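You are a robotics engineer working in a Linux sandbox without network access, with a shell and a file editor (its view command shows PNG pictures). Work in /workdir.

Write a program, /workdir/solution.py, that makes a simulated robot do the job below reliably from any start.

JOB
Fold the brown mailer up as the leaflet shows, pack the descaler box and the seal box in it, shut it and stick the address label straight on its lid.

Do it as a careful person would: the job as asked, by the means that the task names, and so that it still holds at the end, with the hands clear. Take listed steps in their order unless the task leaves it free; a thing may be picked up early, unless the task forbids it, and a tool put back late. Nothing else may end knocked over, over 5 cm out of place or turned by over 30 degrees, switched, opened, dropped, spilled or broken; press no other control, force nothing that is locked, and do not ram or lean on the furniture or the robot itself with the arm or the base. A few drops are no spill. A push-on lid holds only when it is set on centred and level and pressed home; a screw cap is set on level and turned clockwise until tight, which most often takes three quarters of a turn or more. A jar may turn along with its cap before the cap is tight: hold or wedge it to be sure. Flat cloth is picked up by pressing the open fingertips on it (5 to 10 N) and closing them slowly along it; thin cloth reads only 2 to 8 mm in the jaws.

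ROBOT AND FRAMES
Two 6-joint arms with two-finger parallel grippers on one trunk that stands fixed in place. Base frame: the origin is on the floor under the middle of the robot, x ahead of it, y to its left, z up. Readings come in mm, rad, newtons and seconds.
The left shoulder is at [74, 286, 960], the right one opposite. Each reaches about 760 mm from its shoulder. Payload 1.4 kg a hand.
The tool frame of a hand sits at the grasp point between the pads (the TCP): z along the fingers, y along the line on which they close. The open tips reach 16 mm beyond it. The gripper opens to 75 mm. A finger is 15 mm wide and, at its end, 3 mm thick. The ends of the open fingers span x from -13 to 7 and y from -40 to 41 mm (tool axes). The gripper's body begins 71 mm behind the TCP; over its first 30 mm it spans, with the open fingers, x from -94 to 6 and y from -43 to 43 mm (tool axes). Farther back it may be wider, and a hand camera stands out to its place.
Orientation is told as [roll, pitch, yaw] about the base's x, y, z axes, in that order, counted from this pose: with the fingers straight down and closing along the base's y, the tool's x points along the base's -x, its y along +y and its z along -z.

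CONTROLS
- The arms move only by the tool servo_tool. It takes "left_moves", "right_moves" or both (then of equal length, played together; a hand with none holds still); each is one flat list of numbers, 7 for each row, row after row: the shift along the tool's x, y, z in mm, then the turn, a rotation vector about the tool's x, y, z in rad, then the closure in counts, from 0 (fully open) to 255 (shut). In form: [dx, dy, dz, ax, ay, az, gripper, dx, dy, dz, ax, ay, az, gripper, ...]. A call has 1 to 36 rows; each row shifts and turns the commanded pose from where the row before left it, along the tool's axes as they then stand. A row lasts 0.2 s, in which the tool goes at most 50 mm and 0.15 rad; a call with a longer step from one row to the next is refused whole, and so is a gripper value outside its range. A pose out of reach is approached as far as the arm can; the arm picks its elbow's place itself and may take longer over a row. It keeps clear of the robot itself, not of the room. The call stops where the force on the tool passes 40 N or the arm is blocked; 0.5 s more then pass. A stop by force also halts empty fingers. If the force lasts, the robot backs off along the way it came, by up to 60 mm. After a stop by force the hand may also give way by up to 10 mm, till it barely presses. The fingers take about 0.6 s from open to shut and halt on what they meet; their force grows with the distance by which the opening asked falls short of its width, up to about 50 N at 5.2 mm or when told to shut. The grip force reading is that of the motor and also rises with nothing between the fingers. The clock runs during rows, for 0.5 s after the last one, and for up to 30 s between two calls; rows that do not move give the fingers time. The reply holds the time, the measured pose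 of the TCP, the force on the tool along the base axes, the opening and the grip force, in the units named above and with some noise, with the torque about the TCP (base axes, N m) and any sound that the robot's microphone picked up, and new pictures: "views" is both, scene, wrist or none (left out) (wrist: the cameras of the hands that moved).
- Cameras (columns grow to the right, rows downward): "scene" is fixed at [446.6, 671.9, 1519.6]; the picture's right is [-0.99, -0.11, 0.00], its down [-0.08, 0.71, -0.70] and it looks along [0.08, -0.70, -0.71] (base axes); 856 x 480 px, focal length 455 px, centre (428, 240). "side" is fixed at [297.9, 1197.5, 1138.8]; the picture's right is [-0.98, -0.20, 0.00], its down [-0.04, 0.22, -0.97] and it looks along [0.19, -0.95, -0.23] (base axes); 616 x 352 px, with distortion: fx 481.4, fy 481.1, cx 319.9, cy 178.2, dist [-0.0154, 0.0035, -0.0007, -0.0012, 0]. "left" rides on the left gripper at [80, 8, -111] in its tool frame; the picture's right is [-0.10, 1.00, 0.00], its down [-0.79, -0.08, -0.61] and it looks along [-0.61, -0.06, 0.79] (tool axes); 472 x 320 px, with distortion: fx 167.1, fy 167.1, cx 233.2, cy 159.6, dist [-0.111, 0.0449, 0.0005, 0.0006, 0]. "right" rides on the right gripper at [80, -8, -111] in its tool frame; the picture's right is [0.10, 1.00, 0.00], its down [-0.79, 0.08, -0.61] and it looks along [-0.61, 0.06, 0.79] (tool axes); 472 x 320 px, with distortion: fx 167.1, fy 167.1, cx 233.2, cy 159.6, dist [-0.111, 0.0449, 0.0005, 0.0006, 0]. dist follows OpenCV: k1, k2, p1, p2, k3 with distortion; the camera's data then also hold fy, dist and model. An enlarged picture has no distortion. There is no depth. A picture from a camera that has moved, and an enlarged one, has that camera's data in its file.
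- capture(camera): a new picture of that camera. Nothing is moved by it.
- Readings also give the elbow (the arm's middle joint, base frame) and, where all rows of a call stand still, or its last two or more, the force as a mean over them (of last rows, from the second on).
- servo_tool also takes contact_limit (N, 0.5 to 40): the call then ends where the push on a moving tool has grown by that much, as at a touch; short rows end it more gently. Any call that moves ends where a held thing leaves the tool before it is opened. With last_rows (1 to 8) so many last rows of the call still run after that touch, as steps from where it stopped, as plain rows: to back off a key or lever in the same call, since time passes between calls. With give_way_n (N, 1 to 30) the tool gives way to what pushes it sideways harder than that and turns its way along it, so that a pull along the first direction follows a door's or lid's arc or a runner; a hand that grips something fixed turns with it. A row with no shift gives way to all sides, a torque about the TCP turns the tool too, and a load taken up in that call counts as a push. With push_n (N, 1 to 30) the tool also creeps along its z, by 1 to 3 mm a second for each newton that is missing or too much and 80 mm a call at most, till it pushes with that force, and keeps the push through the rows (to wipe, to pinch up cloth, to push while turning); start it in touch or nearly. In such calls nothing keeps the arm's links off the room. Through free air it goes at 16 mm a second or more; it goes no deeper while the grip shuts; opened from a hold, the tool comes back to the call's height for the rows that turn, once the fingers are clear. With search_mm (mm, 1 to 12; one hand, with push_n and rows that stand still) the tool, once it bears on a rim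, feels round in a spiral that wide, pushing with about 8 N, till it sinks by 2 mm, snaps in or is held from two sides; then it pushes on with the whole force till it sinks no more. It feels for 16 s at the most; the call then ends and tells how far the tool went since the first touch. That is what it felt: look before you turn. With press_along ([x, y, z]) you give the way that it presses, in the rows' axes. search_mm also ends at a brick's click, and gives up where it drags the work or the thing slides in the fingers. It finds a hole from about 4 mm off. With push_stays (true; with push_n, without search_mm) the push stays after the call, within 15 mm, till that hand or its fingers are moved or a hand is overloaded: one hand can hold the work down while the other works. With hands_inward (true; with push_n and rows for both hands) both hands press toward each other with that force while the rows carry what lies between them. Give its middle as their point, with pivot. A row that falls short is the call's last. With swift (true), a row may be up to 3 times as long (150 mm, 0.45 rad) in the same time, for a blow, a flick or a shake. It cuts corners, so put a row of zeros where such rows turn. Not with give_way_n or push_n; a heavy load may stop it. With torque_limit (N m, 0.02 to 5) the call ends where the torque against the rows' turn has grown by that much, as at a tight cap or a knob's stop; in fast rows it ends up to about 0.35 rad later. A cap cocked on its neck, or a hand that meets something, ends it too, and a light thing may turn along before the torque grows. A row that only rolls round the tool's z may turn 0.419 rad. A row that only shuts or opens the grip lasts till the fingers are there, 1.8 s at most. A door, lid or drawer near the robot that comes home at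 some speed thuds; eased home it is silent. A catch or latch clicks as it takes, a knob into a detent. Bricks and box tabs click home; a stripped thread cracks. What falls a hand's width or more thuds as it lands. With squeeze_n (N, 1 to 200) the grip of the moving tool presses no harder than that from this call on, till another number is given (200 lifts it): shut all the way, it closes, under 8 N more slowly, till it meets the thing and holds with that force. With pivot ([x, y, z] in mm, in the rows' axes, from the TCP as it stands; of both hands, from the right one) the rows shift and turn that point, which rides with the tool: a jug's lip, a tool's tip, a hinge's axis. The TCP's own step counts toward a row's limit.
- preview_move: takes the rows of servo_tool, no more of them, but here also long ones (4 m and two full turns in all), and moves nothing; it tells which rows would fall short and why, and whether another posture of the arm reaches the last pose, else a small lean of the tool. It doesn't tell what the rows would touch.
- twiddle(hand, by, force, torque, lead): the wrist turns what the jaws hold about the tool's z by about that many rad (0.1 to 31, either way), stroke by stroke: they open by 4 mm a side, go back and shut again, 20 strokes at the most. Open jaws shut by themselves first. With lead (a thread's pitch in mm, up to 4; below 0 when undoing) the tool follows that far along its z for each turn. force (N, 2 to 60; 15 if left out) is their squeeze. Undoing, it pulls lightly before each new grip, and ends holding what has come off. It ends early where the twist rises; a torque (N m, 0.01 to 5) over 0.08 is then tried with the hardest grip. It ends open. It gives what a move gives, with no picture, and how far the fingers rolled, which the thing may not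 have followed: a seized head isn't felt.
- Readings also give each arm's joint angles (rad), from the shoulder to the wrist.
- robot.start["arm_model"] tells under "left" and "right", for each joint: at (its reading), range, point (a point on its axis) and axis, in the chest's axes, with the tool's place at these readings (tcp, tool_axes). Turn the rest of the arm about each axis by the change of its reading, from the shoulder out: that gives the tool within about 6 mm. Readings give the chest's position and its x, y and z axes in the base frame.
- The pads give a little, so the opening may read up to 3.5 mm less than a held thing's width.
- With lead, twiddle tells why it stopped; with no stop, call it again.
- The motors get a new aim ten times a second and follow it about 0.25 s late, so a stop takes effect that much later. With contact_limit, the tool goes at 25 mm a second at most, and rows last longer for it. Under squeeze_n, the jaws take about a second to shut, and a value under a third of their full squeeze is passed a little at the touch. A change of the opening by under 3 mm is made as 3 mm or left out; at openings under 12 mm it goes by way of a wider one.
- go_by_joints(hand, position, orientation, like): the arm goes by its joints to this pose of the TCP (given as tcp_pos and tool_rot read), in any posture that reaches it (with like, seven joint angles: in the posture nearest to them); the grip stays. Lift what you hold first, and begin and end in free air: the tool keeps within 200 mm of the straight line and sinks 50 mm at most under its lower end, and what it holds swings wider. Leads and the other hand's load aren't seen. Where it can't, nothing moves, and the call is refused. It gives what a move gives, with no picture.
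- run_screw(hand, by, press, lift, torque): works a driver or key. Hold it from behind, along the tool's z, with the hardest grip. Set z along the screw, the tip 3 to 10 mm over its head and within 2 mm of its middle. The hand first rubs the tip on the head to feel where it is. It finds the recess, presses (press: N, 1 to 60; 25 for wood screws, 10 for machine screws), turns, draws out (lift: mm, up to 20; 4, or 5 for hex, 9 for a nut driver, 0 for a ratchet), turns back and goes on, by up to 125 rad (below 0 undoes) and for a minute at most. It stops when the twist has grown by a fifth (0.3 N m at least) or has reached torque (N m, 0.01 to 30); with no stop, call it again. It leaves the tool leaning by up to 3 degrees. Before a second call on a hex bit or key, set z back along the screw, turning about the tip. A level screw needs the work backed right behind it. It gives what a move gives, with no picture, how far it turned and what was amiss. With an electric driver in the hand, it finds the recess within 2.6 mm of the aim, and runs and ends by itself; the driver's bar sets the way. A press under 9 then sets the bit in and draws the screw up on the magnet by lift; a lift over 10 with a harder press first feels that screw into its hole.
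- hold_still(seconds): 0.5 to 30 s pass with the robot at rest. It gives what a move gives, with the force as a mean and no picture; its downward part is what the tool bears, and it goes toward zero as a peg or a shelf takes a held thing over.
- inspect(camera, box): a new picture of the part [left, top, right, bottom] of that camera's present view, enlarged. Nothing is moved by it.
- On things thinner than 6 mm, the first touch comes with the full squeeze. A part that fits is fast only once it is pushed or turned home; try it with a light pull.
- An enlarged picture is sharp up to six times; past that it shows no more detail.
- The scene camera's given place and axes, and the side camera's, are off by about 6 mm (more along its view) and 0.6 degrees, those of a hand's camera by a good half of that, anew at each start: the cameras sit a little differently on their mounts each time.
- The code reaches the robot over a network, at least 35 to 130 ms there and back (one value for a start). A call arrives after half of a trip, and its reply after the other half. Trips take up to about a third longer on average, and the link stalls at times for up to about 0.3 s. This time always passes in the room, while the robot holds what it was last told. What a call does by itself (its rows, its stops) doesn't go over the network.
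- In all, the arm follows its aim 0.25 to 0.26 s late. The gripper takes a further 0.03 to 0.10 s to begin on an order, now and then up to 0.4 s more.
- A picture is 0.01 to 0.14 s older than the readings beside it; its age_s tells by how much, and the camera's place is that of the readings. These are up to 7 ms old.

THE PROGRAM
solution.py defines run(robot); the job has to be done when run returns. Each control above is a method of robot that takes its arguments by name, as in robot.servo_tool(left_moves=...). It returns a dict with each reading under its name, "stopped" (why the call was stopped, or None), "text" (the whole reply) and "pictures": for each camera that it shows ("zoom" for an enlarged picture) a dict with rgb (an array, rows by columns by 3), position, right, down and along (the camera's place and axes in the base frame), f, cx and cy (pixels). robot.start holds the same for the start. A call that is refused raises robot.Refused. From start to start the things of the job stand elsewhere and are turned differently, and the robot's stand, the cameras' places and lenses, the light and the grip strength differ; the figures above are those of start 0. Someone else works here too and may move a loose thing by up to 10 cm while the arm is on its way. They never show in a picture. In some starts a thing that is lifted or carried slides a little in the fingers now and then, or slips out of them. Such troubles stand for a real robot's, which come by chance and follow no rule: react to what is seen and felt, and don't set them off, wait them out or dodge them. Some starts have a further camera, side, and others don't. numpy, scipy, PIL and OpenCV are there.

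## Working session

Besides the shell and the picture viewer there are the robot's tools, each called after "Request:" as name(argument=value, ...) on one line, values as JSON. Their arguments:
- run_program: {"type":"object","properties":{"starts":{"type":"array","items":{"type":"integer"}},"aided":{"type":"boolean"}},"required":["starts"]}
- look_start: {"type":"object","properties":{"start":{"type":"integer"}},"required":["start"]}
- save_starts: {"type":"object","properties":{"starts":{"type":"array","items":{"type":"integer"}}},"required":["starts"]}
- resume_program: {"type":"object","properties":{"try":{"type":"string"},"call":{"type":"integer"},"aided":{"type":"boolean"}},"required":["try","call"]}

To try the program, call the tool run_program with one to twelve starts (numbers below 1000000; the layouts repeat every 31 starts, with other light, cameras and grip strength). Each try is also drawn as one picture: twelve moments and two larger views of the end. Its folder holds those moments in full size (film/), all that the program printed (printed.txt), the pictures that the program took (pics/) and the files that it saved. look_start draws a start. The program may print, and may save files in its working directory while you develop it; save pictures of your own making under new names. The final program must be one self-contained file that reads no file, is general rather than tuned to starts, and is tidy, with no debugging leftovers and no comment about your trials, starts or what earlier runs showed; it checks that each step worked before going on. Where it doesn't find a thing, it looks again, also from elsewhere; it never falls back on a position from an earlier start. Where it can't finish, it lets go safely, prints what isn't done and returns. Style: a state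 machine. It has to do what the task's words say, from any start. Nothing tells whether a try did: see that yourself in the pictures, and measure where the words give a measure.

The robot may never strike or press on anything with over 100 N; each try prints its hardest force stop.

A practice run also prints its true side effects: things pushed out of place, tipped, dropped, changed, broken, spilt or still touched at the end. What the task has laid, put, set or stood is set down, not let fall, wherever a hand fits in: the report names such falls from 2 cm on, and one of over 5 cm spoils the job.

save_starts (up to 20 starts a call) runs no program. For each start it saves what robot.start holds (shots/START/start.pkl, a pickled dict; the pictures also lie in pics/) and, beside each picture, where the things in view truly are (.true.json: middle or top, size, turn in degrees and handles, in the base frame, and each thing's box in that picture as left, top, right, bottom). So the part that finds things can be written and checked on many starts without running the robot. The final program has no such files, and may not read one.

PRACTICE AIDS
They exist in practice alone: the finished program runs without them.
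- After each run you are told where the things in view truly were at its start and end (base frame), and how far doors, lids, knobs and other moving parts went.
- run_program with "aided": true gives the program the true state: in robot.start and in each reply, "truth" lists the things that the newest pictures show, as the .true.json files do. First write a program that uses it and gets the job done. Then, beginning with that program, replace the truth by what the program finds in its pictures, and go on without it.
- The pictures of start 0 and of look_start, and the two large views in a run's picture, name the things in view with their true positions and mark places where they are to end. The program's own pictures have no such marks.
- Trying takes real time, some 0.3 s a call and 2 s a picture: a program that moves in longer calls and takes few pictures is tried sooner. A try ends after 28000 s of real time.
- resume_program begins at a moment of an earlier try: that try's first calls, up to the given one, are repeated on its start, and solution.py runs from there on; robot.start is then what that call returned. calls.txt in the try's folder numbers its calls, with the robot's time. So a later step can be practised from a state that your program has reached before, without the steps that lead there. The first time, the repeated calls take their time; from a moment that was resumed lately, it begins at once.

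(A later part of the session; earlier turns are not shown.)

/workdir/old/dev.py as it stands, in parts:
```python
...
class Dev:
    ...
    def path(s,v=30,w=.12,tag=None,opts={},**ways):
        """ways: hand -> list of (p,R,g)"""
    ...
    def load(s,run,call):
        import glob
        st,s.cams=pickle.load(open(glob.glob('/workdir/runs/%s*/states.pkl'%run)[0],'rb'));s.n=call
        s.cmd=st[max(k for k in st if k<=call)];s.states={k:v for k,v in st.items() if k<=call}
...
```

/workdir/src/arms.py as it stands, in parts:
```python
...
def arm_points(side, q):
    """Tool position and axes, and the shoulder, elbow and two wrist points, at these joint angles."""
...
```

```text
truly, at the start (base frame, mm): brown mailer middle [415.0, 218.0, 741.0], turned -47.0 degrees; descaler box middle [577.0, -299.0, 762.0], turned 67.0 degrees; brown mailer inside top [418.0, 221.0, 743.0], turned -47.0 degrees; seal box middle [499.0, -267.0, 761.0], turned 67.0 degrees; address label middle [408.0, -229.0, 827.0], turned 67.0 degrees; brown mailer front wall middle [348.0, 154.0, 741.0], turned to 0.0 degrees (shut 90.0, open 0.0); brown mailer left front ear middle [264.0, 244.0, 741.0], turned to -0.0 degrees (shut 90.0, open 0.0); brown mailer right front ear middle [432.0, 66.0, 741.0], turned to -0.0 degrees (shut 90.0, open 0.0); brown mailer left outer wall middle [326.0, 312.0, 741.0], turned to 0.0 degrees (shut 90.0, open 0.0); brown mailer right outer wall middle [504.0, 123.0, 741.0], turned to 0.0 degrees (shut 90.0, open 0.0); brown mailer left wall top middle [302.0, 338.0, 741.0], turned to 0.0 degrees (shut 90.0, open 0.0); brown mailer right wall top middle [528.0, 98.0, 741.0], turned to 0.0 degrees (shut 90.0, open 0.0); brown mailer left inner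 wall middle [278.0, 363.0, 741.0], turned to 0.0 degrees (shut 90.0, open 0.0); brown mailer back wall middle [483.0, 282.0, 741.0], turned to -0.0 degrees (shut 90.0, open 0.0); label feeder middle [373.0, -214.0, 789.0], turned 67.0 degrees; brown mailer left back ear middle [398.0, 370.0, 741.0], turned to 0.0 degrees (shut 90.0, open 0.0)
truly, at the end (base frame, mm): brown mailer middle [369.0, 204.0, 741.0], turned -84.0 degrees; descaler box middle [375.0, 237.0, 753.0], turned 6.0 degrees; brown mailer inside top [373.0, 205.0, 743.0], turned -84.0 degrees; seal box middle [393.0, 176.0, 752.0], turned 5.0 degrees; address label middle [374.0, 194.0, 804.0], turned 94.0 degrees; label feeder middle [373.0, -214.0, 789.0], turned 67.0 degrees; service pack board middle [471.0, -255.0, 746.0], turned 67.0 degrees
truly, parts that move: brown mailer front wall turns from 90 (shut) to 0 (open) degrees: 0 at the start, 0 to 136.6 on the way, 89.3 at the end; brown mailer left front ear turns from 90 (shut) to 0 (open) degrees: -0 at the start, -3.6 to 147.8 on the way, 89.5 at the end; brown mailer right front ear turns from 90 (shut) to 0 (open) degrees: -0 at the start, -3.6 to 153.5 on the way, 89.6 at the end; brown mailer left outer wall turns from 90 (shut) to 0 (open) degrees: 0 at the start, 0 to 90.4 on the way, 89.6 at the end; brown mailer right outer wall turns from 90 (shut) to 0 (open) degrees: 0 at the start, 0 to 90.4 on the way, 89.7 at the end; brown mailer left wall top turns from 90 (shut) to 0 (open) degrees: 0 at the start, 0 to 99.4 on the way, 83.1 at the end; brown mailer right wall top turns from 90 (shut) to 0 (open) degrees: 0 at the start, 0 to 81.2 on the way, 79 at the end; brown mailer left inner wall turns from 90 (shut) to 0 (open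) degrees: 0 at the start, 0 to 108.6 on the way, 96.3 at the end
reached
checking
#137 raising_back: the left finger slipped off the edge

start 112: the program ran to its end; ended at 1440 s after 905 calls; force stops 0; side effects: none; picture: runs/120_start112/film.png
truly, at the start (base frame, mm): brown mailer middle [483.0, 238.0, 741.0], turned -68.0 degrees; descaler box middle [620.0, -222.0, 762.0], turned 57.0 degrees; brown mailer inside top [486.0, 239.0, 743.0], turned -68.0 degrees; seal box middle [549.0, -176.0, 761.0], turned 57.0 degrees; address label middle [466.0, -123.0, 827.0], turned 57.0 degrees; brown mailer front wall middle [397.0, 203.0, 741.0], turned to 0.0 degrees (shut 90.0, open 0.0); brown mailer right front ear middle [443.0, 90.0, 741.0], turned to -0.0 degrees (shut 90.0, open 0.0); brown mailer left front ear middle [352.0, 317.0, 741.0], turned to -0.0 degrees (shut 90.0, open 0.0); label feeder middle [434.0, -102.0, 789.0], turned 57.0 degrees; brown mailer right outer wall middle [531.0, 117.0, 741.0], turned to 0.0 degrees (shut 90.0, open 0.0); brown mailer right wall top middle [544.0, 85.0, 741.0], turned to 0.0 degrees (shut 90.0, open 0.0); brown mailer right inner wall middle [557.0, 53.0, 741.0], turned to 0.0 degrees (shut 90.0, open 0.0); brown mailer left outer wall middle [434.0, 358.0, 741.0], turned to 0.0 degrees (shut 90.0, open 0.0); brown mailer left wall top middle [421.0, 391.0, 741.0], turned to 0.0 degrees (shut 90.0, open 0.0); brown mailer back wall middle [569.0, 273.0, 741.0], turned to -0.0 degrees (shut 90.0, open 0.0); brown mailer right back ear middle [614.0, 159.0, 741.0], turned to 0.0 degrees (shut 90.0, open 0.0)
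truly, at the end (base frame, mm): brown mailer middle [358.0, 199.0, 741.0], turned -84.0 degrees; descaler box middle [365.0, 230.0, 753.0], turned 7.0 degrees; brown mailer inside top [362.0, 199.0, 743.0], turned -84.0 degrees; seal box middle [384.0, 167.0, 752.0], turned 5.0 degrees; address label middle [355.0, 192.0, 804.0], turned 94.0 degrees; brown mailer left wall top middle [349.0, 294.0, 805.0], turned to 80.6 degrees (shut 90.0, open 0.0); brown mailer left front ear middle [315.0, 290.0, 772.0], turned to 89.5 degrees (shut 90.0, open 0.0); brown mailer left outer wall middle [349.0, 297.0, 773.0], turned to 89.6 degrees (shut 90.0, open 0.0); brown mailer left inner wall middle [350.0, 290.0, 775.0], turned to 98.6 degrees (shut 90.0, open 0.0); brown mailer left lid wing middle [351.0, 284.0, 779.0], turned to 94.0 degrees (shut 90.0, open 0.0); brown mailer left back ear middle [383.0, 297.0, 771.0], turned to 89.6 degrees (shut 90.0, open 0.0); brown mailer lid middle [359.0, 199.0, 802.0], turned to 91.3 degrees (shut 90.0, open 0.0); brown mailer front wall middle [297.0, 193.0, 773.0], turned to 89.4 degrees (shut 90.0, open 0.0); brown mailer tuck flap middle [300.0, 193.0, 772.0], turned to 88.2 degrees (shut 90.0, open 0.0); brown mailer back wall middle [419.0, 205.0, 773.0], turned to 90.9 degrees (shut 90.0, open 0.0)
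truly, parts that move: brown mailer front wall turns from 90 (shut) to 0 (open) degrees: 0 at the start, 0 to 136.7 on the way, 89.4 at the end; brown mailer right front ear turns from 90 (shut) to 0 (open) degrees: -0 at the start, -3.7 to 150.3 on the way, 89.6 at the end; brown mailer left front ear turns from 90 (shut) to 0 (open) degrees: -0 at the start, -3.7 to 152 on the way, 89.5 at the end; brown mailer right outer wall turns from 90 (shut) to 0 (open) degrees: 0 at the start, 0 to 90.4 on the way, 89.7 at the end; brown mailer right wall top turns from 90 (shut) to 0 (open) degrees: 0 at the start, 0 to 80.7 on the way, 77.5 at the end; brown mailer right inner wall turns from 90 (shut) to 0 (open) degrees: 0 at the start, -1.7 to 111.6 on the way, 101.7 at the end; brown mailer left outer wall turns from 90 (shut) to 0 (open) degrees: 0 at the start, 0 to 90.4 on the way, 89.6 at the end; brown mailer left wall top turns from 90 (shut) to 0 (open) degrees: 0 at the start, 0 to 99.1 on the way, 80.6 at the end
reached
checking

start 113: the program ran to its end; ended at 1411 s after 877 calls; force stops 0; side effects: none; picture: runs/120_start113/film.png
truly, at the start (base frame, mm): brown mailer middle [369.0, 277.0, 741.0], turned -90.0 degrees; descaler box middle [406.0, -249.0, 762.0], turned -36.0 degrees; brown mailer inside top [373.0, 277.0, 743.0], turned -90.0 degrees; seal box middle [456.0, -180.0, 761.0], turned -36.0 degrees; address label middle [514.0, -101.0, 827.0], turned -36.0 degrees; brown mailer right front ear middle [277.0, 155.0, 741.0], turned to -0.0 degrees (shut 90.0, open 0.0); brown mailer right outer wall middle [369.0, 147.0, 741.0], turned to 0.0 degrees (shut 90.0, open 0.0); brown mailer right wall top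 middle [369.0, 112.0, 741.0], turned to 0.0 degrees (shut 90.0, open 0.0); brown mailer right inner wall middle [368.0, 77.0, 741.0], turned to 0.0 degrees (shut 90.0, open 0.0); brown mailer front wall middle [277.0, 277.0, 741.0], turned to 0.0 degrees (shut 90.0, open 0.0); brown mailer right back ear middle [460.0, 154.0, 741.0], turned to 0.0 degrees (shut 90.0, open 0.0); brown mailer back wall middle [462.0, 276.0, 741.0], turned to -0.0 degrees (shut 90.0, open 0.0); brown mailer left front ear middle [278.0, 399.0, 741.0], turned to -0.0 degrees (shut 90.0, open 0.0); brown mailer right lid wing middle [554.0, 165.0, 741.0], turned to 0.0 degrees (shut 90.0, open 0.0); brown mailer left outer wall middle [370.0, 407.0, 741.0], turned to 0.0 degrees (shut 90.0, open 0.0); brown mailer lid middle [554.0, 276.0, 741.0], turned to 0.0 degrees (shut 90.0, open 0.0)
truly, at the end (base frame, mm): brown mailer middle [370.0, 197.0, 741.0], turned -87.0 degrees; descaler box middle [380.0, 229.0, 753.0], turned 4.0 degrees; brown mailer inside top [374.0, 198.0, 743.0], turned -87.0 degrees; seal box middle [394.0, 165.0, 752.0], turned 3.0 degrees; address label middle [368.0, 188.0, 804.0], turned 91.0 degrees; brown mailer left wall top middle [364.0, 293.0, 805.0], turned to 80.8 degrees (shut 90.0, open 0.0); brown mailer left front ear middle [330.0, 290.0, 772.0], turned to 89.5 degrees (shut 90.0, open 0.0); brown mailer left outer wall middle [364.0, 296.0, 773.0], turned to 89.6 degrees (shut 90.0, open 0.0); brown mailer left inner wall middle [365.0, 289.0, 775.0], turned to 98.4 degrees (shut 90.0, open 0.0); brown mailer left lid wing middle [365.0, 284.0, 779.0], turned to 90.2 degrees (shut 90.0, open 0.0); brown mailer left back ear middle [398.0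, 294.0, 771.0], turned to 89.6 degrees (shut 90.0, open 0.0); brown mailer front wall middle [308.0, 194.0, 773.0], turned to 89.2 degrees (shut 90.0, open 0.0); brown mailer tuck flap middle [311.0, 194.0, 772.0], turned to 88.6 degrees (shut 90.0, open 0.0); brown mailer lid middle [370.0, 198.0, 802.0], turned to 91.0 degrees (shut 90.0, open 0.0)
truly, parts that move: brown mailer right front ear turns from 90 (shut) to 0 (open) degrees: -0 at the start, -3.5 to 152.4 on the way, 89.5 at the end; brown mailer right outer wall turns from 90 (shut) to 0 (open) degrees: 0 at the start, -0.1 to 90.4 on the way, 89.6 at the end; brown mailer right wall top turns from 90 (shut) to 0 (open) degrees: 0 at the start, 0 to 84 on the way, 81.6 at the end; brown mailer right inner wall turns from 90 (shut) to 0 (open) degrees: 0 at the start, 0 to 111.3 on the way, 97.7 at the end; brown mailer front wall turns from 90 (shut) to 0 (open) degrees: 0 at the start, 0 to 136.5 on the way, 89.2 at the end; brown mailer right back ear turns from 90 (shut) to 0 (open) degrees: 0 at the start, -73.6 to 149.2 on the way, 89.6 at the end; brown mailer back wall turns from 90 (shut) to 0 (open) degrees: -0 at the start, -0 to 161.9 on the way, 91.2 at the end; brown mailer left front ear turns from 90 (shut) to 0 (open) degrees: -0 at the start, -3.5 to 152 on the way, 89.5 at the end
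reached
checking

start 114: the program ran to its end; ended at 1480 s after 873 calls; force stops 0; side effects: none; picture: runs/120_start114/film.png
truly, at the start (base frame, mm): brown mailer middle [424.0, 218.0, 741.0], turned -41.0 degrees; descaler box middle [653.0, -256.0, 762.0], turned 24.0 degrees; brown mailer inside top [427.0, 221.0, 743.0], turned -41.0 degrees; seal box middle [619.0, -179.0, 761.0], turned 24.0 degrees; address label middle [579.0, -89.0, 827.0], turned 24.0 degrees; brown mailer front wall middle [363.0, 148.0, 741.0], turned to 0.0 degrees (shut 90.0, open 0.0); brown mailer left front ear middle [272.0, 230.0, 741.0], turned to -0.0 degrees (shut 90.0, open 0.0); brown mailer left outer wall middle [327.0, 304.0, 741.0], turned to 0.0 degrees (shut 90.0, open 0.0); label feeder middle [563.0, -54.0, 789.0], turned 24.0 degrees; brown mailer left wall top middle [301.0, 327.0, 741.0], turned to 0.0 degrees (shut 90.0, open 0.0); brown mailer right front ear middle [456.0, 68.0, 741.0], turned to -0.0 degrees (shut 90.0, open 0.0); brown mailer left inner wall middle [275.0, 349.0, 741.0], turned to 0.0 degrees (shut 90.0, open 0.0); brown mailer right outer wall middle [522.0, 132.0, 741.0], turned to 0.0 degrees (shut 90.0, open 0.0); brown mailer back wall middle [486.0, 288.0, 741.0], turned to -0.0 degrees (shut 90.0, open 0.0); brown mailer left back ear middle [393.0, 367.0, 741.0], turned to 0.0 degrees (shut 90.0, open 0.0); service pack board middle [607.0, -151.0, 746.0], turned 24.0 degrees
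truly, at the end (base frame, mm): brown mailer middle [346.0, 198.0, 741.0], turned -84.0 degrees; descaler box middle [357.0, 232.0, 753.0], turned 6.0 degrees; brown mailer inside top [350.0, 198.0, 743.0], turned -84.0 degrees; seal box middle [371.0, 164.0, 752.0], turned 6.0 degrees; address label middle [348.0, 186.0, 804.0], turned 96.0 degrees
truly, parts that move: brown mailer front wall turns from 90 (shut) to 0 (open) degrees: 0 at the start, 0 to 136.3 on the way, 89.4 at the end; brown mailer left front ear turns from 90 (shut) to 0 (open) degrees: -0 at the start, -3.1 to 151.7 on the way, 89.5 at the end; brown mailer left outer wall turns from 90 (shut) to 0 (open) degrees: 0 at the start, -1.9 to 90.4 on the way, 89.6 at the end; brown mailer left wall top turns from 90 (shut) to 0 (open) degrees: 0 at the start, 0 to 99.4 on the way, 80.8 at the end; brown mailer right front ear turns from 90 (shut) to 0 (open) degrees: -0 at the start, -3.1 to 153.4 on the way, 89.5 at the end; brown mailer left inner wall turns from 90 (shut) to 0 (open) degrees: 0 at the start, 0 to 110.4 on the way, 98.5 at the end; brown mailer right outer wall turns from 90 (shut) to 0 (open) degrees: 0 at the start, 0 to 90.4 on the way, 89.6 at the end; brown mailer back wall turns from 90 (shut) to 0 (open) degrees: -0 at the start, -0 to 163 on the way, 91 at the end
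reached
checking

start 115: the program ran to its end; ended at 1500 s after 912 calls; force stops 0; side effects: none; picture: runs/120_start115/film.png
truly, at the start (base frame, mm): brown mailer middle [452.0, 324.0, 741.0], turned -124.0 degrees; descaler box middle [552.0, -88.0, 762.0], turned 176.0 degrees; brown mailer inside top [455.0, 321.0, 743.0], turned -124.0 degrees; seal box middle [547.0, -173.0, 761.0], turned 176.0 degrees; address label middle [541.0, -271.0, 827.0], turned 176.0 degrees; brown mailer right wall top middle [360.0, 187.0, 741.0], turned to 0.0 degrees (shut 90.0, open 0.0); brown mailer right outer wall middle [380.0, 216.0, 741.0], turned to 0.0 degrees (shut 90.0, open 0.0); brown mailer right inner wall middle [341.0, 158.0, 741.0], turned to 0.0 degrees (shut 90.0, open 0.0); brown mailer right front ear middle [308.0, 273.0, 741.0], turned to -0.0 degrees (shut 90.0, open 0.0); brown mailer right back ear middle [460.0, 171.0, 741.0], turned to 0.0 degrees (shut 90.0, open 0.0); brown mailer front wall middle [375.0, 375.0, 741.0], turned to 0.0 degrees (shut 90.0, open 0.0); brown mailer back wall middle [530.0, 272.0, 741.0], turned to -0.0 degrees (shut 90.0, open 0.0); brown mailer right lid wing middle [545.0, 129.0, 741.0], turned to 0.0 degrees (shut 90.0, open 0.0); label feeder middle [539.0, -309.0, 789.0], turned 176.0 degrees; brown mailer lid middle [605.0, 221.0, 741.0], turned to 0.0 degrees (shut 90.0, open 0.0); brown mailer left front ear middle [444.0, 476.0, 741.0], turned to -0.0 degrees (shut 90.0, open 0.0)
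truly, at the end (base frame, mm): brown mailer middle [354.0, 204.0, 741.0], turned -84.0 degrees; descaler box middle [363.0, 238.0, 753.0], turned -173.0 degrees; brown mailer inside top [358.0, 205.0, 743.0], turned -84.0 degrees; seal box middle [377.0, 175.0, 752.0], turned -175.0 degrees; address label middle [356.0, 188.0, 804.0], turned -85.0 degrees; brown mailer left wall top middle [344.0, 299.0, 805.0], turned to 82.0 degrees (shut 90.0, open 0.0); brown mailer left front ear middle [310.0, 295.0, 772.0], turned to 89.5 degrees (shut 90.0, open 0.0); brown mailer left outer wall middle [344.0, 302.0, 773.0], turned to 89.6 degrees (shut 90.0, open 0.0); brown mailer left lid wing middle [345.0, 291.0, 779.0], turned to 90.2 degrees (shut 90.0, open 0.0); brown mailer left inner wall middle [344.0, 295.0, 774.0], turned to 97.3 degrees (shut 90.0, open 0.0); brown mailer left back ear middle [377.0, 302.0, 771.0], turned to 89.6 degrees (shut 90.0, open 0.0); brown mailer lid middle [354.0, 204.0, 802.0], turned to 91.1 degrees (shut 90.0, open 0.0); brown mailer front wall middle [293.0, 198.0, 773.0], turned to 89.3 degrees (shut 90.0, open 0.0); brown mailer tuck flap middle [296.0, 198.0, 772.0], turned to 88.5 degrees (shut 90.0, open 0.0); brown mailer back wall middle [415.0, 211.0, 773.0], turned to 91.1 degrees (shut 90.0, open 0.0)
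truly, parts that move: brown mailer right wall top turns from 90 (shut) to 0 (open) degrees: 0 at the start, 0 to 98.9 on the way, 84.3 at the end; brown mailer right outer wall turns from 90 (shut) to 0 (open) degrees: 0 at the start, 0 to 90.4 on the way, 89.6 at the end; brown mailer right inner wall turns from 90 (shut) to 0 (open) degrees: 0 at the start, 0 to 110.3 on the way, 95 at the end; brown mailer right front ear turns from 90 (shut) to 0 (open) degrees: -0 at the start, -4.5 to 155.4 on the way, 89.5 at the end; brown mailer right back ear turns from 90 (shut) to 0 (open) degrees: 0 at the start, -78.8 to 150.8 on the way, 89.6 at the end; brown mailer front wall turns from 90 (shut) to 0 (open) degrees: 0 at the start, 0 to 137.5 on the way, 89.3 at the end; brown mailer back wall turns from 90 (shut) to 0 (open) degrees: -0 at the start, -0 to 163.1 on the way, 91.1 at the end; brown mailer right lid wing turns from 90 (shut) to 0 (open) degrees: 0 at the start, 0 to 172 on the way, 91.9 at the end
reached
checking
```

```bash
cd /workdir; cp -r src old/src_120; for r in runs/120_start*; do echo "$r $(grep -c 'Not done' $r/log.txt) $(grep 'MARK checking' $r/log.txt | cut -d'|' -f2 | cut -c1-170)"; grep -E 'on lid' $r/log.txt | tail -1 | cut -c1-120; done
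```

```text
runs/120_start103 0  346,202,741 y-84 B=91 F=89 lbe?89 lfe?89 LI?96 lw=90 LO?89 LT=83 LID=91 rbe?89 rfe=89 RI=101 rw=90 RO=89 RT=77 TF=88
#903    on lid 0.88 1.00 askew -1.0 [365.5 179.6 804.5] -86.0 true [355.0, 186.0, 804.0] -85.0
runs/120_start105 0  382,196,741 y-86 B=91 F=89 lbe?89 lfe?89 LI?92 lw=90 LO?89 LT=86 LID=91 rbe?89 rfe=89 RI=97 rw=91 RO=89 RT=82 TF=88
#958    on lid 0.85 1.00 askew -0.3 [381.2 184.3 804.5] -85.9 true [391.0, 185.0, 804.0] -86.0
runs/120_start106 0  353,198,741 y-85 B=91 F=89 lbe?89 lfe?89 LI?97 lw=90 LO?89 LT=82 LID=91 rbe=89 rfe?89 RI=91 rw=91 RO=89 RT=88 TF=88
#877    on lid 0.90 1.00 askew -1.5 [363.  180.6 804.5] -86.9 true [352.0, 182.0, 804.0] 94.0
runs/120_start107 0  358,191,741 y-85 B=91 F=89 lbe?89 lfe?89 LI?97 lw=90 LO?89 LT=81 LID=91 rbe?89 rfe=89 RI=93 rw=89 RO=89 RT=85 TF=88
#864    on lid 0.88 1.00 askew -0.3 [369.9 177.6 804.5] -85.1 true [363.0, 177.0, 804.0] -85.0
runs/120_start108 0  374,199,741 y-85 B=91 F=89 lbe?89 lfe?89 LI?97 lw=91 LO?89 LT=81 LID=91 rbe?89 rfe=89 RI=96 rw=92 RO=89 RT=83 TF=88
#864    on lid 0.89 1.00 askew -1.4 [382.1 183.2 804.5] -86.9 true [382.0, 185.0, 804.0] -87.0
runs/120_start109 0  369,191,741 y-85 B=91 F=89 lbe?89 lfe?89 LI?98 lw=92 LO?89 LT=80 LID=91 rbe=89 rfe?89 RI=95 rw=90 RO=89 RT=83 TF=88
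#880    on lid 0.88 1.00 askew -0.8 [370.4 185.7 804.5] -85.4 true [370.0, 182.0, 804.0] 94.0
runs/120_start110 0  359,196,741 y-86 B=91 F=89 lbe?89 lfe?89 LI?94 lw=90 LO?89 LT=84 LID=91 rbe?89 rfe=89 RI=96 rw=92 RO=89 RT=82 TF=88
#941    on lid 0.89 1.00 askew -0.9 [364.  183.1 804.5] -86.2 true [364.0, 183.0, 804.0] -86.0
runs/120_start111 0  369,204,741 y-84 B=91 F=89 lbe?89 lfe?89 LI?96 lw=90 LO?89 LT=83 LID=91 rbe=89 rfe?89 RI=100 rw=90 RO=89 RT=79 TF=88
#891    on lid 0.85 1.00 askew -1.4 [374.9 186.  804.5] -87.0 true [374.0, 194.0, 804.0] 94.0
runs/120_start112 0  358,199,741 y-84 B=90 F=89 lbe?89 lfe?89 LI?98 lw=94 LO?89 LT=80 LID=91 rbe=89 rfe?89 RI=101 rw=92 RO=89 RT=77 TF=88
#903    on lid 0.90 1.00 askew -2.0 [360.6 186.7 804.5] -86.6 true [355.0, 192.0, 804.0] 94.0
runs/120_start113 0  370,197,741 y-87 B=91 F=89 lbe?89 lfe?89 LI?98 lw=90 LO?89 LT=80 LID=91 rbe=89 rfe?89 RI=97 rw=91 RO=89 RT=81 TF=88
#875    on lid 0.90 1.00 askew -2.3 [359.4 188.7 804.5] -88.4 true [368.0, 188.0, 804.0] 91.0
runs/120_start114 0  346,198,741 y-84 B=91 F=89 lbe?89 lfe?89 LI?98 lw=91 LO?89 LT=80 LID=91 rbe=89 rfe?89 RI=94 rw=91 RO=89 RT=85 TF=88
#871    on lid 0.88 1.00 askew 0.0 [357.5 180.5 804.5] -84.5 true [348.0, 186.0, 804.0] 96.0
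runs/120_start115 0  354,204,741 y-84 B=91 F=89 lbe?89 lfe?89 LI?97 lw=90 LO?89 LT=82 LID=91 rbe?89 rfe=89 RI=95 rw=91 RO=89 RT=84 TF=88
#910    on lid 0.87 1.00 askew -0.5 [356.4 181.8 804.5] -86.1 true [356.0, 188.0, 804.0] -85.0
```

```bash
cd /workdir; grep -n -B12 -A14 'TROUBLE' runs/120_start105/log.txt | cut -c1-190 | head -50; echo ------; grep -n -B6 -A12 'TROUBLE' runs/120_start111/log.txt | cut -c1-190 | head -30
```

```text
16-checkpoint placing3 call 129
17-#129 MARK raising_back t231 | 401,261,742 y11 
18-checkpoint raising_back call 129
19-   #139 extra {'stopped in row 1 (right hand)': 'the arm was blocked (hand on something outside); the commanded pose is now the measured one'}
20-#148 on edge |l e-2,3,1 F0,-5,-4 o36 | 400,261,741 y11 
21-#149 scooped |l e-1,-1,-7 F-0,-5,-0 o20 | 400,260,741 y10 B=8 LID=44 TF=5
22-#153   seen q0.88 [391.3 262.5] 10.8 flap=-1 lid=10 back=1 | 400,260,741 y10 LID=11
23-   #154 extra {'stopped in row 18 (left hand)': 'the force on the tool passed its limit at 40 N (the readings are from after the stop); the commanded pose is now the measured one'}
24-   #157 extra {'stopped in row 8 (right hand)': 'the arm was blocked (hand on something outside); the commanded pose is now the measured one'}
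25-   #161 extra {'stopped in row 3 (right hand)': 'the arm was blocked (hand on something outside); the commanded pose is now the measured one'}
26-#169 push 20 |l e-5,-8,11 F0,-0,1 o8 | 426,141,742 y11 F?1 LID=28 TF=1
27-Trouble in raising back: the blank slid away
28:#169 TROUBLE the blank slid away ['87, in raising_back']
29-#169 trouble |l e-5,-8,11 F0,-0,1 o8 |r e3,-1,-0 F-1,-0,0 o2 | 426,141,742 y11 F?1 LID=28 TF=1
30-#179   seen q0.77 [417.  135.5] 9.7  | 425,135,742 y10 LID?14 TF=1
31-#184   seen q0.93 [417.  134.9] 9.7 back=-1 lid=14 flap=6 | 425,135,742 y10 LID=14 TF?1
32-#186   seen q0.92 [417. 135.] 9.7 back=-1 lid=14 flap=6 | 425,135,742 y10 LID=14 TF?1
33-#187 MARK raising_back t328 | 425,135,742 y10 LID?14 TF=1
34-checkpoint raising_back2 call 187
35-#198   seen q0.87 [411.1 220.7] 11.5  | 420,220,741 y11 LID=14 TF?1
36-#210 push 20 |l e2,5,-2 F-1,-5,2 o27 | 421,221,741 y11 B=21 LID=37 TF=1
37-#211 push 45 |l e1,1,0 F-1,-6,2 o27 | 421,221,741 y11 B=46 LID=30 TF=1
38-#212 push 75 |l e0,-3,-3 F-1,-5,2 o22 | 421,221,741 y11 B=81 LID=30 TF?1
39-#213 push 100 |l e-3,-0,0 F0,-7,-1 o18 | 421,220,741 y11 B=102 LID=8 TF?1
40-#214 push 120 |l e-3,-2,-4 F-0,-6,-3 o15 | 421,220,741 y11 B=125 LID=-23 TF=-1
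41-#215 push 133 |l e-2,3,-5 F0,-8,-5 o17 | 421,220,741 y11 B=135 lbe=-1 LID=-35 rbe=-1 TF=-2
42-#216 push 141 |l e-2,5,-2 F-0,-9,-8 o22 | 421,220,741 y11 B=139 lbe=-8 LID=-40 rbe=-8 TF=-2
------
15-checkpoint placing3 call 120
16-#120 MARK raising_back t235 | 401,253,741 y7 
17-checkpoint raising_back call 120
18-#135 on edge |l e1,1,3 F-0,-4,-4 o32 | 401,252,741 y7 
19-#136 scooped |l e3,-20,-15 F-0,-0,-0 o3 | 401,247,741 y7 LID=5
20-Trouble in raising back: the left finger slipped off the edge
21:#137 TROUBLE the left finger slipped off the edge ['87, in raising_back', '102, in raise_back_wall']
22-#137 trouble |l e1,-5,-6 F-0,0,0 o5 |r e-6,-4,0 F1,2,-10 o94 | 401,247,741 y7 LID=5
23-#147   seen q0.71 [405.6 237.6] 5.7  | 401,246,741 y7 LID?5
24-#152   seen q0.96 [405.2 237.2] 5.8 back=-1 lid=7 flap=4 | 401,246,741 y7 LID=5
25-#154   seen q0.96 [405.2 237.3] 5.8 back=-1 lid=7 flap=5 | 401,246,741 y7 LID=5
26-#155 MARK raising_back t307 | 401,246,741 y7 LID?5
27-checkpoint raising_back2 call 155
28-#167 on edge |l e2,-1,3 F-0,-4,-5 o31 | 402,246,741 y7 LID=2
29-#168 scooped |l e2,-6,-6 F0,-4,-1 o16 | 402,246,741 y7 B=9 LID=47 TF=5
30-#172   seen q0.85 [406.6 238.7] 6.2 flap=3 lid=17 back=-2 | 402,246,741 y7 LID=13
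31-#177 push 20 |l e5,5,-3 F-1,-4,3 o27 | 402,246,741 y7 B=17 LID=40 TF=1
32-#178 push 45 |l e4,2,1 F-2,-5,2 o26 | 402,246,741 y7 B=42 LID=29 TF=1
33-#179 push 75 |l e-2,-1,-8 F-1,-4,3 o24 | 402,246,741 y7 B=72 LID=28 TF?1
```

View /workdir/runs/120_start112/film.png

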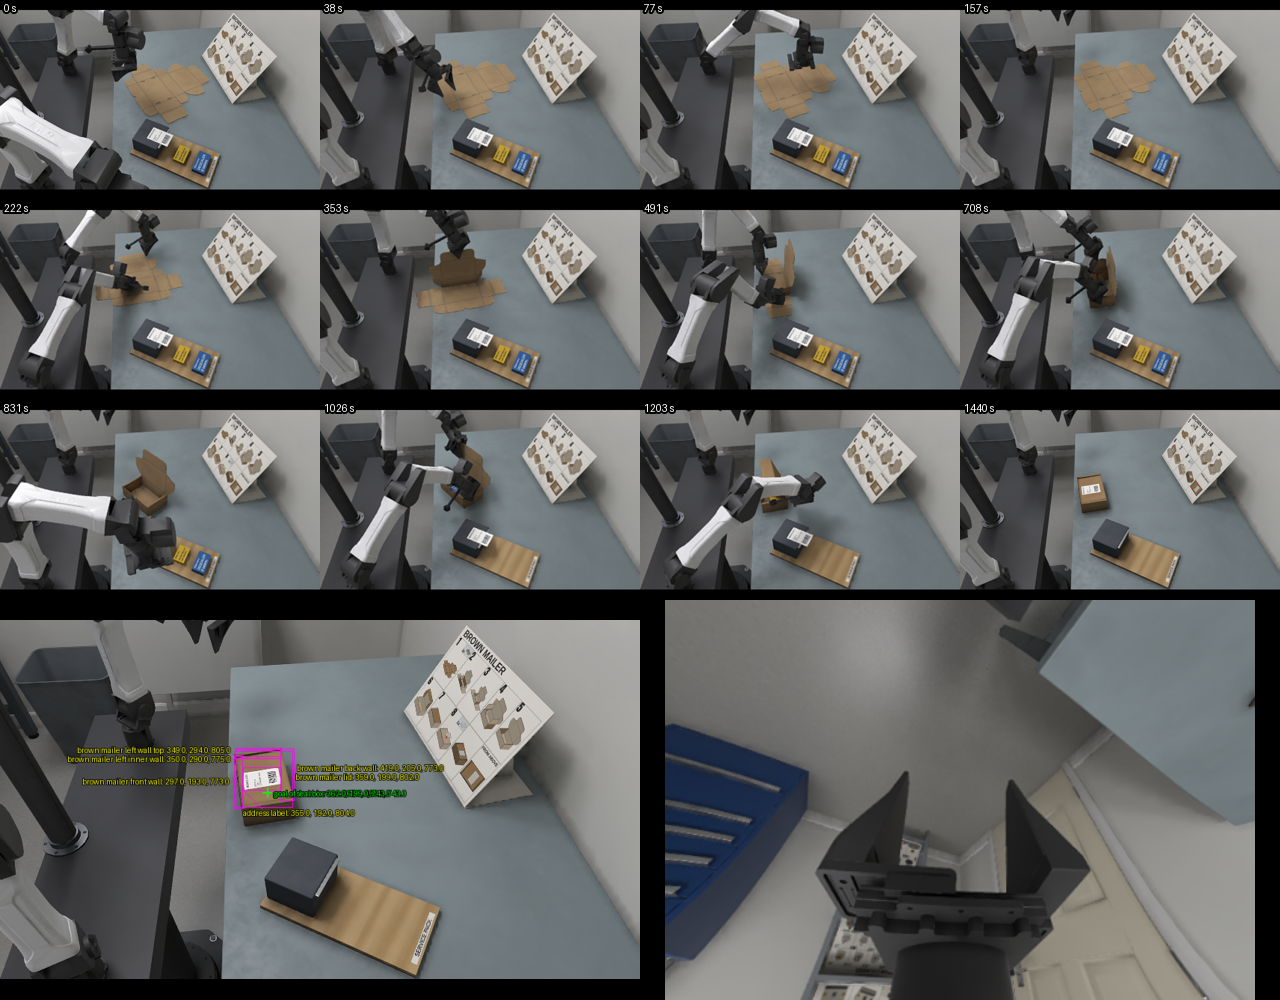

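```bash
cd /workdir; cat src/arms.py | sed -n 95,356p
```

```text
    s = spheres[5:]
    return (np.hypot(np.maximum(s[:, 0] - 178, 0), np.maximum(abs(s[:, 2] - 850) - 50, 0)) - s[:, 3]).min()


class Goal:
    """Where a point of the tool is to be, how the tool is turned, its opening, and the force it exerts there."""

    def __init__(self, point, axes, gap=0.0, at=TIP, force=(0, 0, 0)):
        self.point, self.axes, self.gap = np.array(point, float), axes, float(gap)
        self.at, self.force = np.array(at, float), np.array(force, float)

    @property
    def position(self):
        return self.point - self.axes @ self.at

    def but(self, **changes):
        return Goal(**{**vars(self), **changes})

    def shifted(self, shift, **changes):
        return self.but(point=self.point + shift, **changes)

    def held_at(self, at):
        return self.but(point=self.position + self.axes @ at, at=at)

    def turned(self, centre, turn, **changes):
        return self.but(point=centre + turn @ (self.point - centre), axes=turn @ self.axes).but(**changes)

    def carried(self, start, end, **changes):
        """This goal, moved along with a thing from one frame to another."""
        return self.but(point=end(start.local(self.point)), axes=end.axes @ start.axes.T @ self.axes, **changes)

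    def toward(self, other, t):
        start = self.held_at(other.at)
        return other.but(point=start.point + t * (other.point - start.point), force=start.force + t * (other.force - start.force),
                         axes=start.axes @ rotation(t * rotation_vector(start.axes.T @ other.axes)))


class Arm:
    """One arm: its readings, its present aim, and how its true pose differs from the read one."""

    holding, adrift, load = False, False, np.zeros((0, 4))

    def __init__(self, side, reply):
        self.side = side
        self.errors = np.zeros(17)  # joint zeros, shift and tilt of the shoulder, shift and turn of the camera
        self.read(reply)
        self.resync()

    @property
    def loaded(self):
        return self.holding and len(self.load) > 0

    def unload(self):
        self.holding, self.load = False, Arm.load

    def read(self, reply):
        axes = Rotation.from_euler("xyz", reply[self.side + "_tool_rot"]).as_matrix() * [-1, 1, -1]
        self.joints = arm_joints(self.side, vec(*reply[self.side + "_tcp_pos"]), axes)
        self.gap, self.posture = reply[self.side + "_finger_gap"], list(reply[self.side + "_joint angles"])
        self.wrench = np.r_[reply[self.side + "_contact_force"], 1000 * vec(*reply[self.side + "_ft_torque"])]

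    def resync(self):
        """Takes the aim from the readings: it lies as far beyond the joints as it must to make the force that is read."""
        force = -self.wrench[:3] * (np.linalg.norm(self.wrench[:3]) > BLOCKED)
        self.aim, self.trim = self.joints + SERVO_GIVE * (force @ jacobian(self.side, self.joints, np.zeros(3))[:3]), np.zeros(6)
        self.goal = Goal(*self.pose(), gap=getattr(self, "goal", self).gap, at=np.zeros(3))

    def bent(self, joints):
        strain = self.aim - joints
        return joints + sag(self.side, joints) - strain * LINK_GIVE / SERVO_GIVE - JOINT_PLAY * np.tanh(strain / 0.003)

    def pose_at(self, bent, errors):
        position, axes, _ = arm_points(self.side, bent + errors[:6])
        tilt, base = rotation([*errors[9:11], 0]), SHOULDER[self.side]
        return base + errors[6:9] + tilt @ (position - base), tilt @ axes

    def pose(self):
        return self.pose_at(self.bent(self.joints), self.errors)

    def point(self, at=TIP):
        position, axes = self.pose()
        return position + axes @ at

    def joints_for(self, goal):
        tilt, base = rotation([*self.errors[9:11], 0]), SHOULDER[self.side]
        q = arm_joints(self.side, base + (goal.position - base - self.errors[6:9]) @ tilt, tilt.T @ goal.axes, 0.29) - self.errors[:6]
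        return q - sag(self.side, q)

    def aim_for(self, goal):
        q = self.joints_for(goal)
        torques = goal.force @ jacobian(self.side, q, goal.at)[:3]
        strain = abs(SERVO_GIVE * torques + self.trim).max()
        aim = q + ((SERVO_GIVE + LINK_GIVE) * torques + self.trim) * MOST_STRAIN / max(strain, MOST_STRAIN)
        return np.clip(aim, JOINT_LOW + 0.01, JOINT_HIGH - 0.01)

    def strain(self, goal):
        """How far the aim for a goal lies from where the hand is."""
        return np.linalg.norm(arm_points(self.side, self.aim_for(goal))[0] - arm_points(self.side, self.joints)[0])

    def goal_at(self, joints, **rest):
        return Goal(*self.pose_at(joints + sag(self.side, joints), self.errors), at=np.zeros(3), **rest)

    def reaches(self, goal):
        """Whether the arm comes at least near to a goal."""
        joints = self.joints_for(goal)
        return joint_room(joints) > -0.15 and np.linalg.norm(self.goal_at(joints).position - goal.position) < 20

    def spheres(self, joints=None, gap=None):
        """Spheres that cover the arm and its load, as it stands or at other joint angles."""
        joints = (self.joints if joints is None else joints) + self.errors[:6]
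        spheres = arm_spheres(self.side, joints, self.gap if gap is None else gap)
        if self.loaded:
            position, axes, _ = arm_points(self.side, joints)
            spheres = np.vstack([spheres, np.c_[position + self.load[:, :3] @ axes.T, self.load[:, 3]]])
        return spheres + [*self.errors[6:9], 0]

    def push(self):
        """The force that the tool exerts, reckoned from how far the joints stay behind their aim."""
        weight = 1 / vec(1, 1.5, 1.5, 0.25, 0.15, 0.15)
        lever = jacobian(self.side, self.joints, self.goal.at)[:3].T
        return np.linalg.lstsq(lever * weight[:, None], (self.aim - self.joints) / SERVO_GIVE * weight, rcond=None)[0]

    def miss(self, pressed=()):
        """Shift and turn from the true pose to the goal, without the shift along the directions pressed."""
        position, axes = self.pose()
        shift = self.goal.point - position - axes @ self.goal.at
        for direction in pressed:
            shift -= unit(direction) * (shift @ unit(direction))
        return np.r_[shift, rotation_vector(self.goal.axes @ axes.T)]

    def correct(self, pressed=(), gain=1.0):
        weight = vec(1, 1, 1, 150, 150, 150)
        motion = jacobian(self.side, self.joints, self.goal.at) * weight[:, None]
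        change = np.linalg.solve(motion.T @ motion + 25.0**2 * np.eye(6), motion.T @ (weight * self.miss(pressed)))
        limit = vec(0.04, 0.04, 0.05, 0.15, 0.15, 0.1)
        self.trim = np.clip(self.trim + gain * change, -limit, limit)


class Hands:
    """Moves both arms, in true coordinates."""

    def __init__(self, robot):
        self.robot, self.heard = robot, ""
        self.arms = {side: Arm(side, robot.start) for side in SHOULDER}

    def __getitem__(self, side):
        return self.arms[side]

    def take(self, reply):
        for arm in self.arms.values():
            arm.read(reply)
        self.heard += reply.get("heard") or ""
        return reply

    def anchor(self, side):
        """Commands the pose that an arm is in, so that its aim is known exactly again; if that is refused, the aim is estimated."""
        arm = self[side]
        arm.resync()
        joints, (position, axes, _) = arm.joints, arm_points(side, arm.joints)
        try:
            reply = self.robot.go_by_joints(hand=side, position=position.tolist(), like=arm.posture,
                                            orientation=Rotation.from_matrix(axes * [-1, 1, -1]).as_euler("xyz").tolist())
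            arm.aim, arm.adrift = joints, bool(self.take(reply)["stopped"])
        except self.robot.Refused:
            arm.adrift = True

    def move(self, speed=150.0, turn=35.0, dwell=0, options=None, **paths):
        """Each hand named goes straight from goal to goal; speed in mm and turn in degrees a second."""
        paths = {side: path if isinstance(path, list) else [path] for side, path in paths.items()}
        steps = {side: [] for side in paths}
        last = {side: self[side].goal for side in paths}
        for k in range(max(map(len, paths.values()))):
            goals = {side: path[min(k, len(path) - 1)] for side, path in paths.items()}
            seconds = 0.01
            for side, goal in goals.items():
                a, b = (arm_points(side, self[side].aim_for(g)) for g in (last[side], goal))
                seconds = max(seconds, np.linalg.norm(a[0] - b[0]) / speed,
                              np.degrees(np.linalg.norm(rotation_vector(a[1].T @ b[1]))) / turn)
            count = int(np.ceil(seconds / 0.2))
            for side, goal in goals.items():
                steps[side] += [last[side].toward(goal, (i + 1) / count) for i in range(count)]
            last = goals
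        self.play({side: goals + goals[-1:] * dwell for side, goals in steps.items()}, options or {})

    def rows_for(self, steps):
        """The rows that take the hands through their goals: for each hand, the row itself and the aim and goal at its end."""
        rows, aims = [], {side: self[side].aim for side in steps}
        for index, goals in enumerate(dict(zip(steps, row)) for row in zip(*steps.values())):
            targets, legs = {side: self[side].aim_for(goal) for side, goal in goals.items()}, {}
            for side in steps:
                if not self[side].reaches(goals[side]):
                    raise Trouble(f"the {side} hand cannot reach {goals[side].point.round()}")
                (p0, r0, _), (p1, r1, _) = arm_points(side, aims[side]), arm_points(side, targets[side])
                legs[side] = (p1 - p0) @ r0, rotation_vector(r0.T @ r1)
            count = int(max(max(np.linalg.norm(shift) / 49, np.linalg.norm(turn) / 0.148) for shift, turn in legs.values())) + 1
            for i in range(count):
                rows.append({side: ([*(shift @ rotation(turn * i / count) / count), *(turn / count),
                                     round(255 * (1 - np.clip(goals[side].gap / OPEN, 0, 1)))],
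                                    aims[side] + (targets[side] - aims[side]) * (i + 1) / count, goals[side])
                             for side, (shift, turn) in legs.items()} | {"step": index, "whole": i == count - 1})
            aims = targets
        return rows

    def play(self, steps, options, retries=1):
        """Sends the rows. Where a call is cut short, the hands take up their aims again and go on from there, once."""
        rows = self.rows_for(steps)
        while rows:
            size = max(i for i, row in enumerate(rows[:36]) if row["whole"]) + 1
            batch, rows = rows[:size], rows[size:]
            moves = {side + "_moves": [float(v) for row in batch for v in row[side][0]] for side in steps}
            reply = self.take(self.robot.servo_tool(views="none", **moves, **options))
            for side in steps:
                _, self[side].aim, self[side].goal = batch[-1][side]
            cut = reply["stopped"] or next((reply[key] for key in reply if "out of reach" in key), None)
            if cut:
                idle = {side: (arm.goal, arm.trim) for side, arm in self.arms.items() if side not in steps and reply["stopped"]}
                for side in [*steps, *idle]:
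                    self.anchor(side)
                for side, (goal, self[side].trim) in idle.items():
                    self.move(speed=80, **{side: goal})
                near = all(np.linalg.norm(self[side].point(goals[-1].at) - goals[-1].point) < 12 for side, goals in steps.items())
                lost = [side for side in steps if "left the tool" in cut and side in cut.split(":")[0] and self[side].holding]
                for side in lost:
                    self[side].unload()
                if lost or not (retries or near):
                    raise Trouble(f"a move was cut short: {cut}")
                if retries:
                    row = re.search(r"row (\d+)", cut)
                    step = batch[min(int(row[1]), size) - 1 if row else -1]["step"]
                    self.play({side: goals[step:] for side, goals in steps.items()}, options, retries - 1)
                return

    def settle(self, side, pressed=(), within=0.7, tries=4):
        """Corrects the aim until the hand is at its goal, other than along the directions it presses."""
        arm = self[side]
        for _ in range(tries):
            miss, trim = arm.miss(pressed), arm.trim
            if np.linalg.norm(miss[:3]) < within and np.linalg.norm(miss[3:]) < 0.02:
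                break
            arm.correct(pressed)
            self.move(dwell=1, **{side: arm.goal})
            if (arm.push() - arm.goal.force) @ unit(miss[:3]) > BLOCKED:
                arm.trim = trim
                self.move(**{side: arm.goal})
                break

    def track(self, side, goals, pressed=(), speed=60.0):
        """Follows the goals one by one, correcting the aim on the way."""
        for goal in goals:
            self.move(speed=speed, **{side: goal})
            self[side].correct(pressed(goal) if callable(pressed) else pressed, gain=0.6)

    def press(self, dwell=1, **forces):
        """Each hand named exerts a force from where it now is."""
        goals = {}
        for side, force in forces.items():
            arm = self[side]
            arm.trim, goals[side] = np.zeros(6), arm.goal.but(point=arm.point(arm.goal.at), force=force)
        self.move(speed=80, dwell=dwell, **goals)

    def wait(self, seconds=0.5):
        self.take(self.robot.hold_still(seconds=seconds))
```

```bash
cd /workdir; sed -n 150,158p runs/120_start105/calls.txt | cut -c1-260; cat > /tmp/t.py <<'E'
import pickle,sys
sys.path.insert(0,'/workdir/src')
from dev import *
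for r,lo,hi in (('120_start105',152,162),):
    L=pickle.load(open(f'/workdir/runs/{r}/log.pkl','rb'));W=pickle.load(open(f'/workdir/runs/{r}/wrench.pkl','rb'))
    for n,name,a,t in L:
        if lo<=n<=hi:
            print(n,name,a,t)
            for k,h,aim,j,w in W:
                if k==n: print('     ',h,arm_points(h,j)[0],'aim',arm_points(h,aim)[0],np.array(w)[:3],np.round(j,2).tolist())
E
python3 /tmp/t.py
```

```text
150 264.1 s servo_tool
151 264.2 s inspect
152 264.3 s capture
153 264.4 s capture
154 270.2 s servo_tool
155 270.9 s go_by_joints
156 271.7 s go_by_joints
157 274.4 s servo_tool
158 275.1 s go_by_joints
152 capture 400,260,741 y10 LID=11 None
153 capture 400,260,741 y10 LID=11 None
      left [362.4 458.2 906.2] aim [363.2 458.3 909.3] [ 0.   0.2 -1.7] [0.18, 0.42, 1.75, 0.94, 2.23, -0.03]
      right [391.5 264.  764.7] aim [355.2 207.2 679. ] [ 0.2 -2.  10.8] [1.0, 1.27, 0.83, 0.32, 1.51, 0.92]
154 servo_tool 401,260,742 y10 LID=16 270.2
      left [337.  547.5 755.6] aim [337.  547.5 755.6] [-1.  -1.4  0.3] [1.0, 1.16, 1.22, 1.18, 0.79, 0.56]
      right [395.8 267.8 771.8] aim [355.2 207.2 679. ] [-1.4 -2.3  0.1] [1.0, 1.27, 0.84, 0.29, 1.51, 0.93]
155 go_by_joints 401,260,742 y10 LID=16 270.9
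      left [336.7 547.6 755.9] aim [337.  547.5 755.6] [-0.1  0.3  1.4] [1.01, 1.16, 1.22, 1.18, 0.79, 0.56]
      right [394.8 266.1 770.3] aim [394.8 266.1 770.3] [-0.4 -1.1  0.3] [1.0, 1.27, 0.83, 0.31, 1.51, 0.93]
156 go_by_joints 401,260,742 y10 LID=16 271.7
      left [336.7 547.7 755.9] aim [337.  547.5 755.6] [0.5 0.7 0. ] [1.01, 1.16, 1.22, 1.18, 0.79, 0.56]
      right [395.6 265.9 770.2] aim [394.8 266.1 770.3] [-1.7 -1.8  0.7] [1.0, 1.27, 0.83, 0.31, 1.51, 0.93]
157 servo_tool 401,260,742 y10 LID=16 274.4
      left [336.6 547.8 755.9] aim [337.  547.5 755.6] [ 0.6 -0.4  0.2] [1.01, 1.16, 1.22, 1.18, 0.79, 0.56]
      right [397.1 269.5 772.8] aim [397.1 269.5 772.8] [ 0.  -0.5 -0.4] [1.0, 1.26, 0.84, 0.27, 1.51, 0.93]
158 go_by_joints 401,260,742 y10 LID=16 275.1
      left [336.6 547.8 755.9] aim [336.6 547.8 755.9] [-0.6  0.2 -0.4] [1.01, 1.16, 1.22, 1.18, 0.79, 0.56]
      right [397.1 268.9 770.7] aim [397.1 269.5 772.8] [-0.3 -0.7  0.7] [1.0, 1.27, 0.84, 0.27, 1.51, 0.93]
159 go_by_joints 401,260,742 y10 LID=16 275.9
      left [336.6 547.8 755.9] aim [336.6 547.8 755.9] [ 0.1 -0.3  0.1] [1.01, 1.16, 1.22, 1.18, 0.79, 0.56]
      right [397.1 268.7 770.7] aim [397.1 269.5 772.8] [-0.8 -0.2  0.1] [1.0, 1.27, 0.85, 0.27, 1.51, 0.93]
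160 servo_tool 401,260,742 y10 LID=16 276.7
      left [336.6 547.8 755.9] aim [337.  547.5 755.6] [-0.5 -0.3  0.5] [1.01, 1.16, 1.22, 1.18, 0.79, 0.56]
      right [397.1 268.7 770.7] aim [397.1 269.5 772.8] [-0.3  0.2  0.6] [1.0, 1.27, 0.85, 0.27, 1.51, 0.93]
161 servo_tool 400,260,742 y10 LID=16 278.3
      left [336.5 547.8 755.9] aim [337.  547.5 755.6] [-0.7  0.1 -0.7] [1.01, 1.16, 1.22, 1.18, 0.79, 0.56]
      right [397.8 272.  774.2] aim [397.8 272.  774.2] [-0.7  0.  -0.1] [1.0, 1.26, 0.85, 0.26, 1.51, 0.93]
162 go_by_joints 400,260,742 y10 LID=16 279.1
      left [336.7 547.7 755.9] aim [336.7 547.7 755.9] [ 0.4 -0.7 -0.6] [1.01, 1.16, 1.22, 1.18, 0.79, 0.56]
      right [398.1 272.2 774.7] aim [397.8 272.  774.2] [ 3.3  5.2 -0.5] [1.0, 1.26, 0.85, 0.25, 1.51, 0.93]
```

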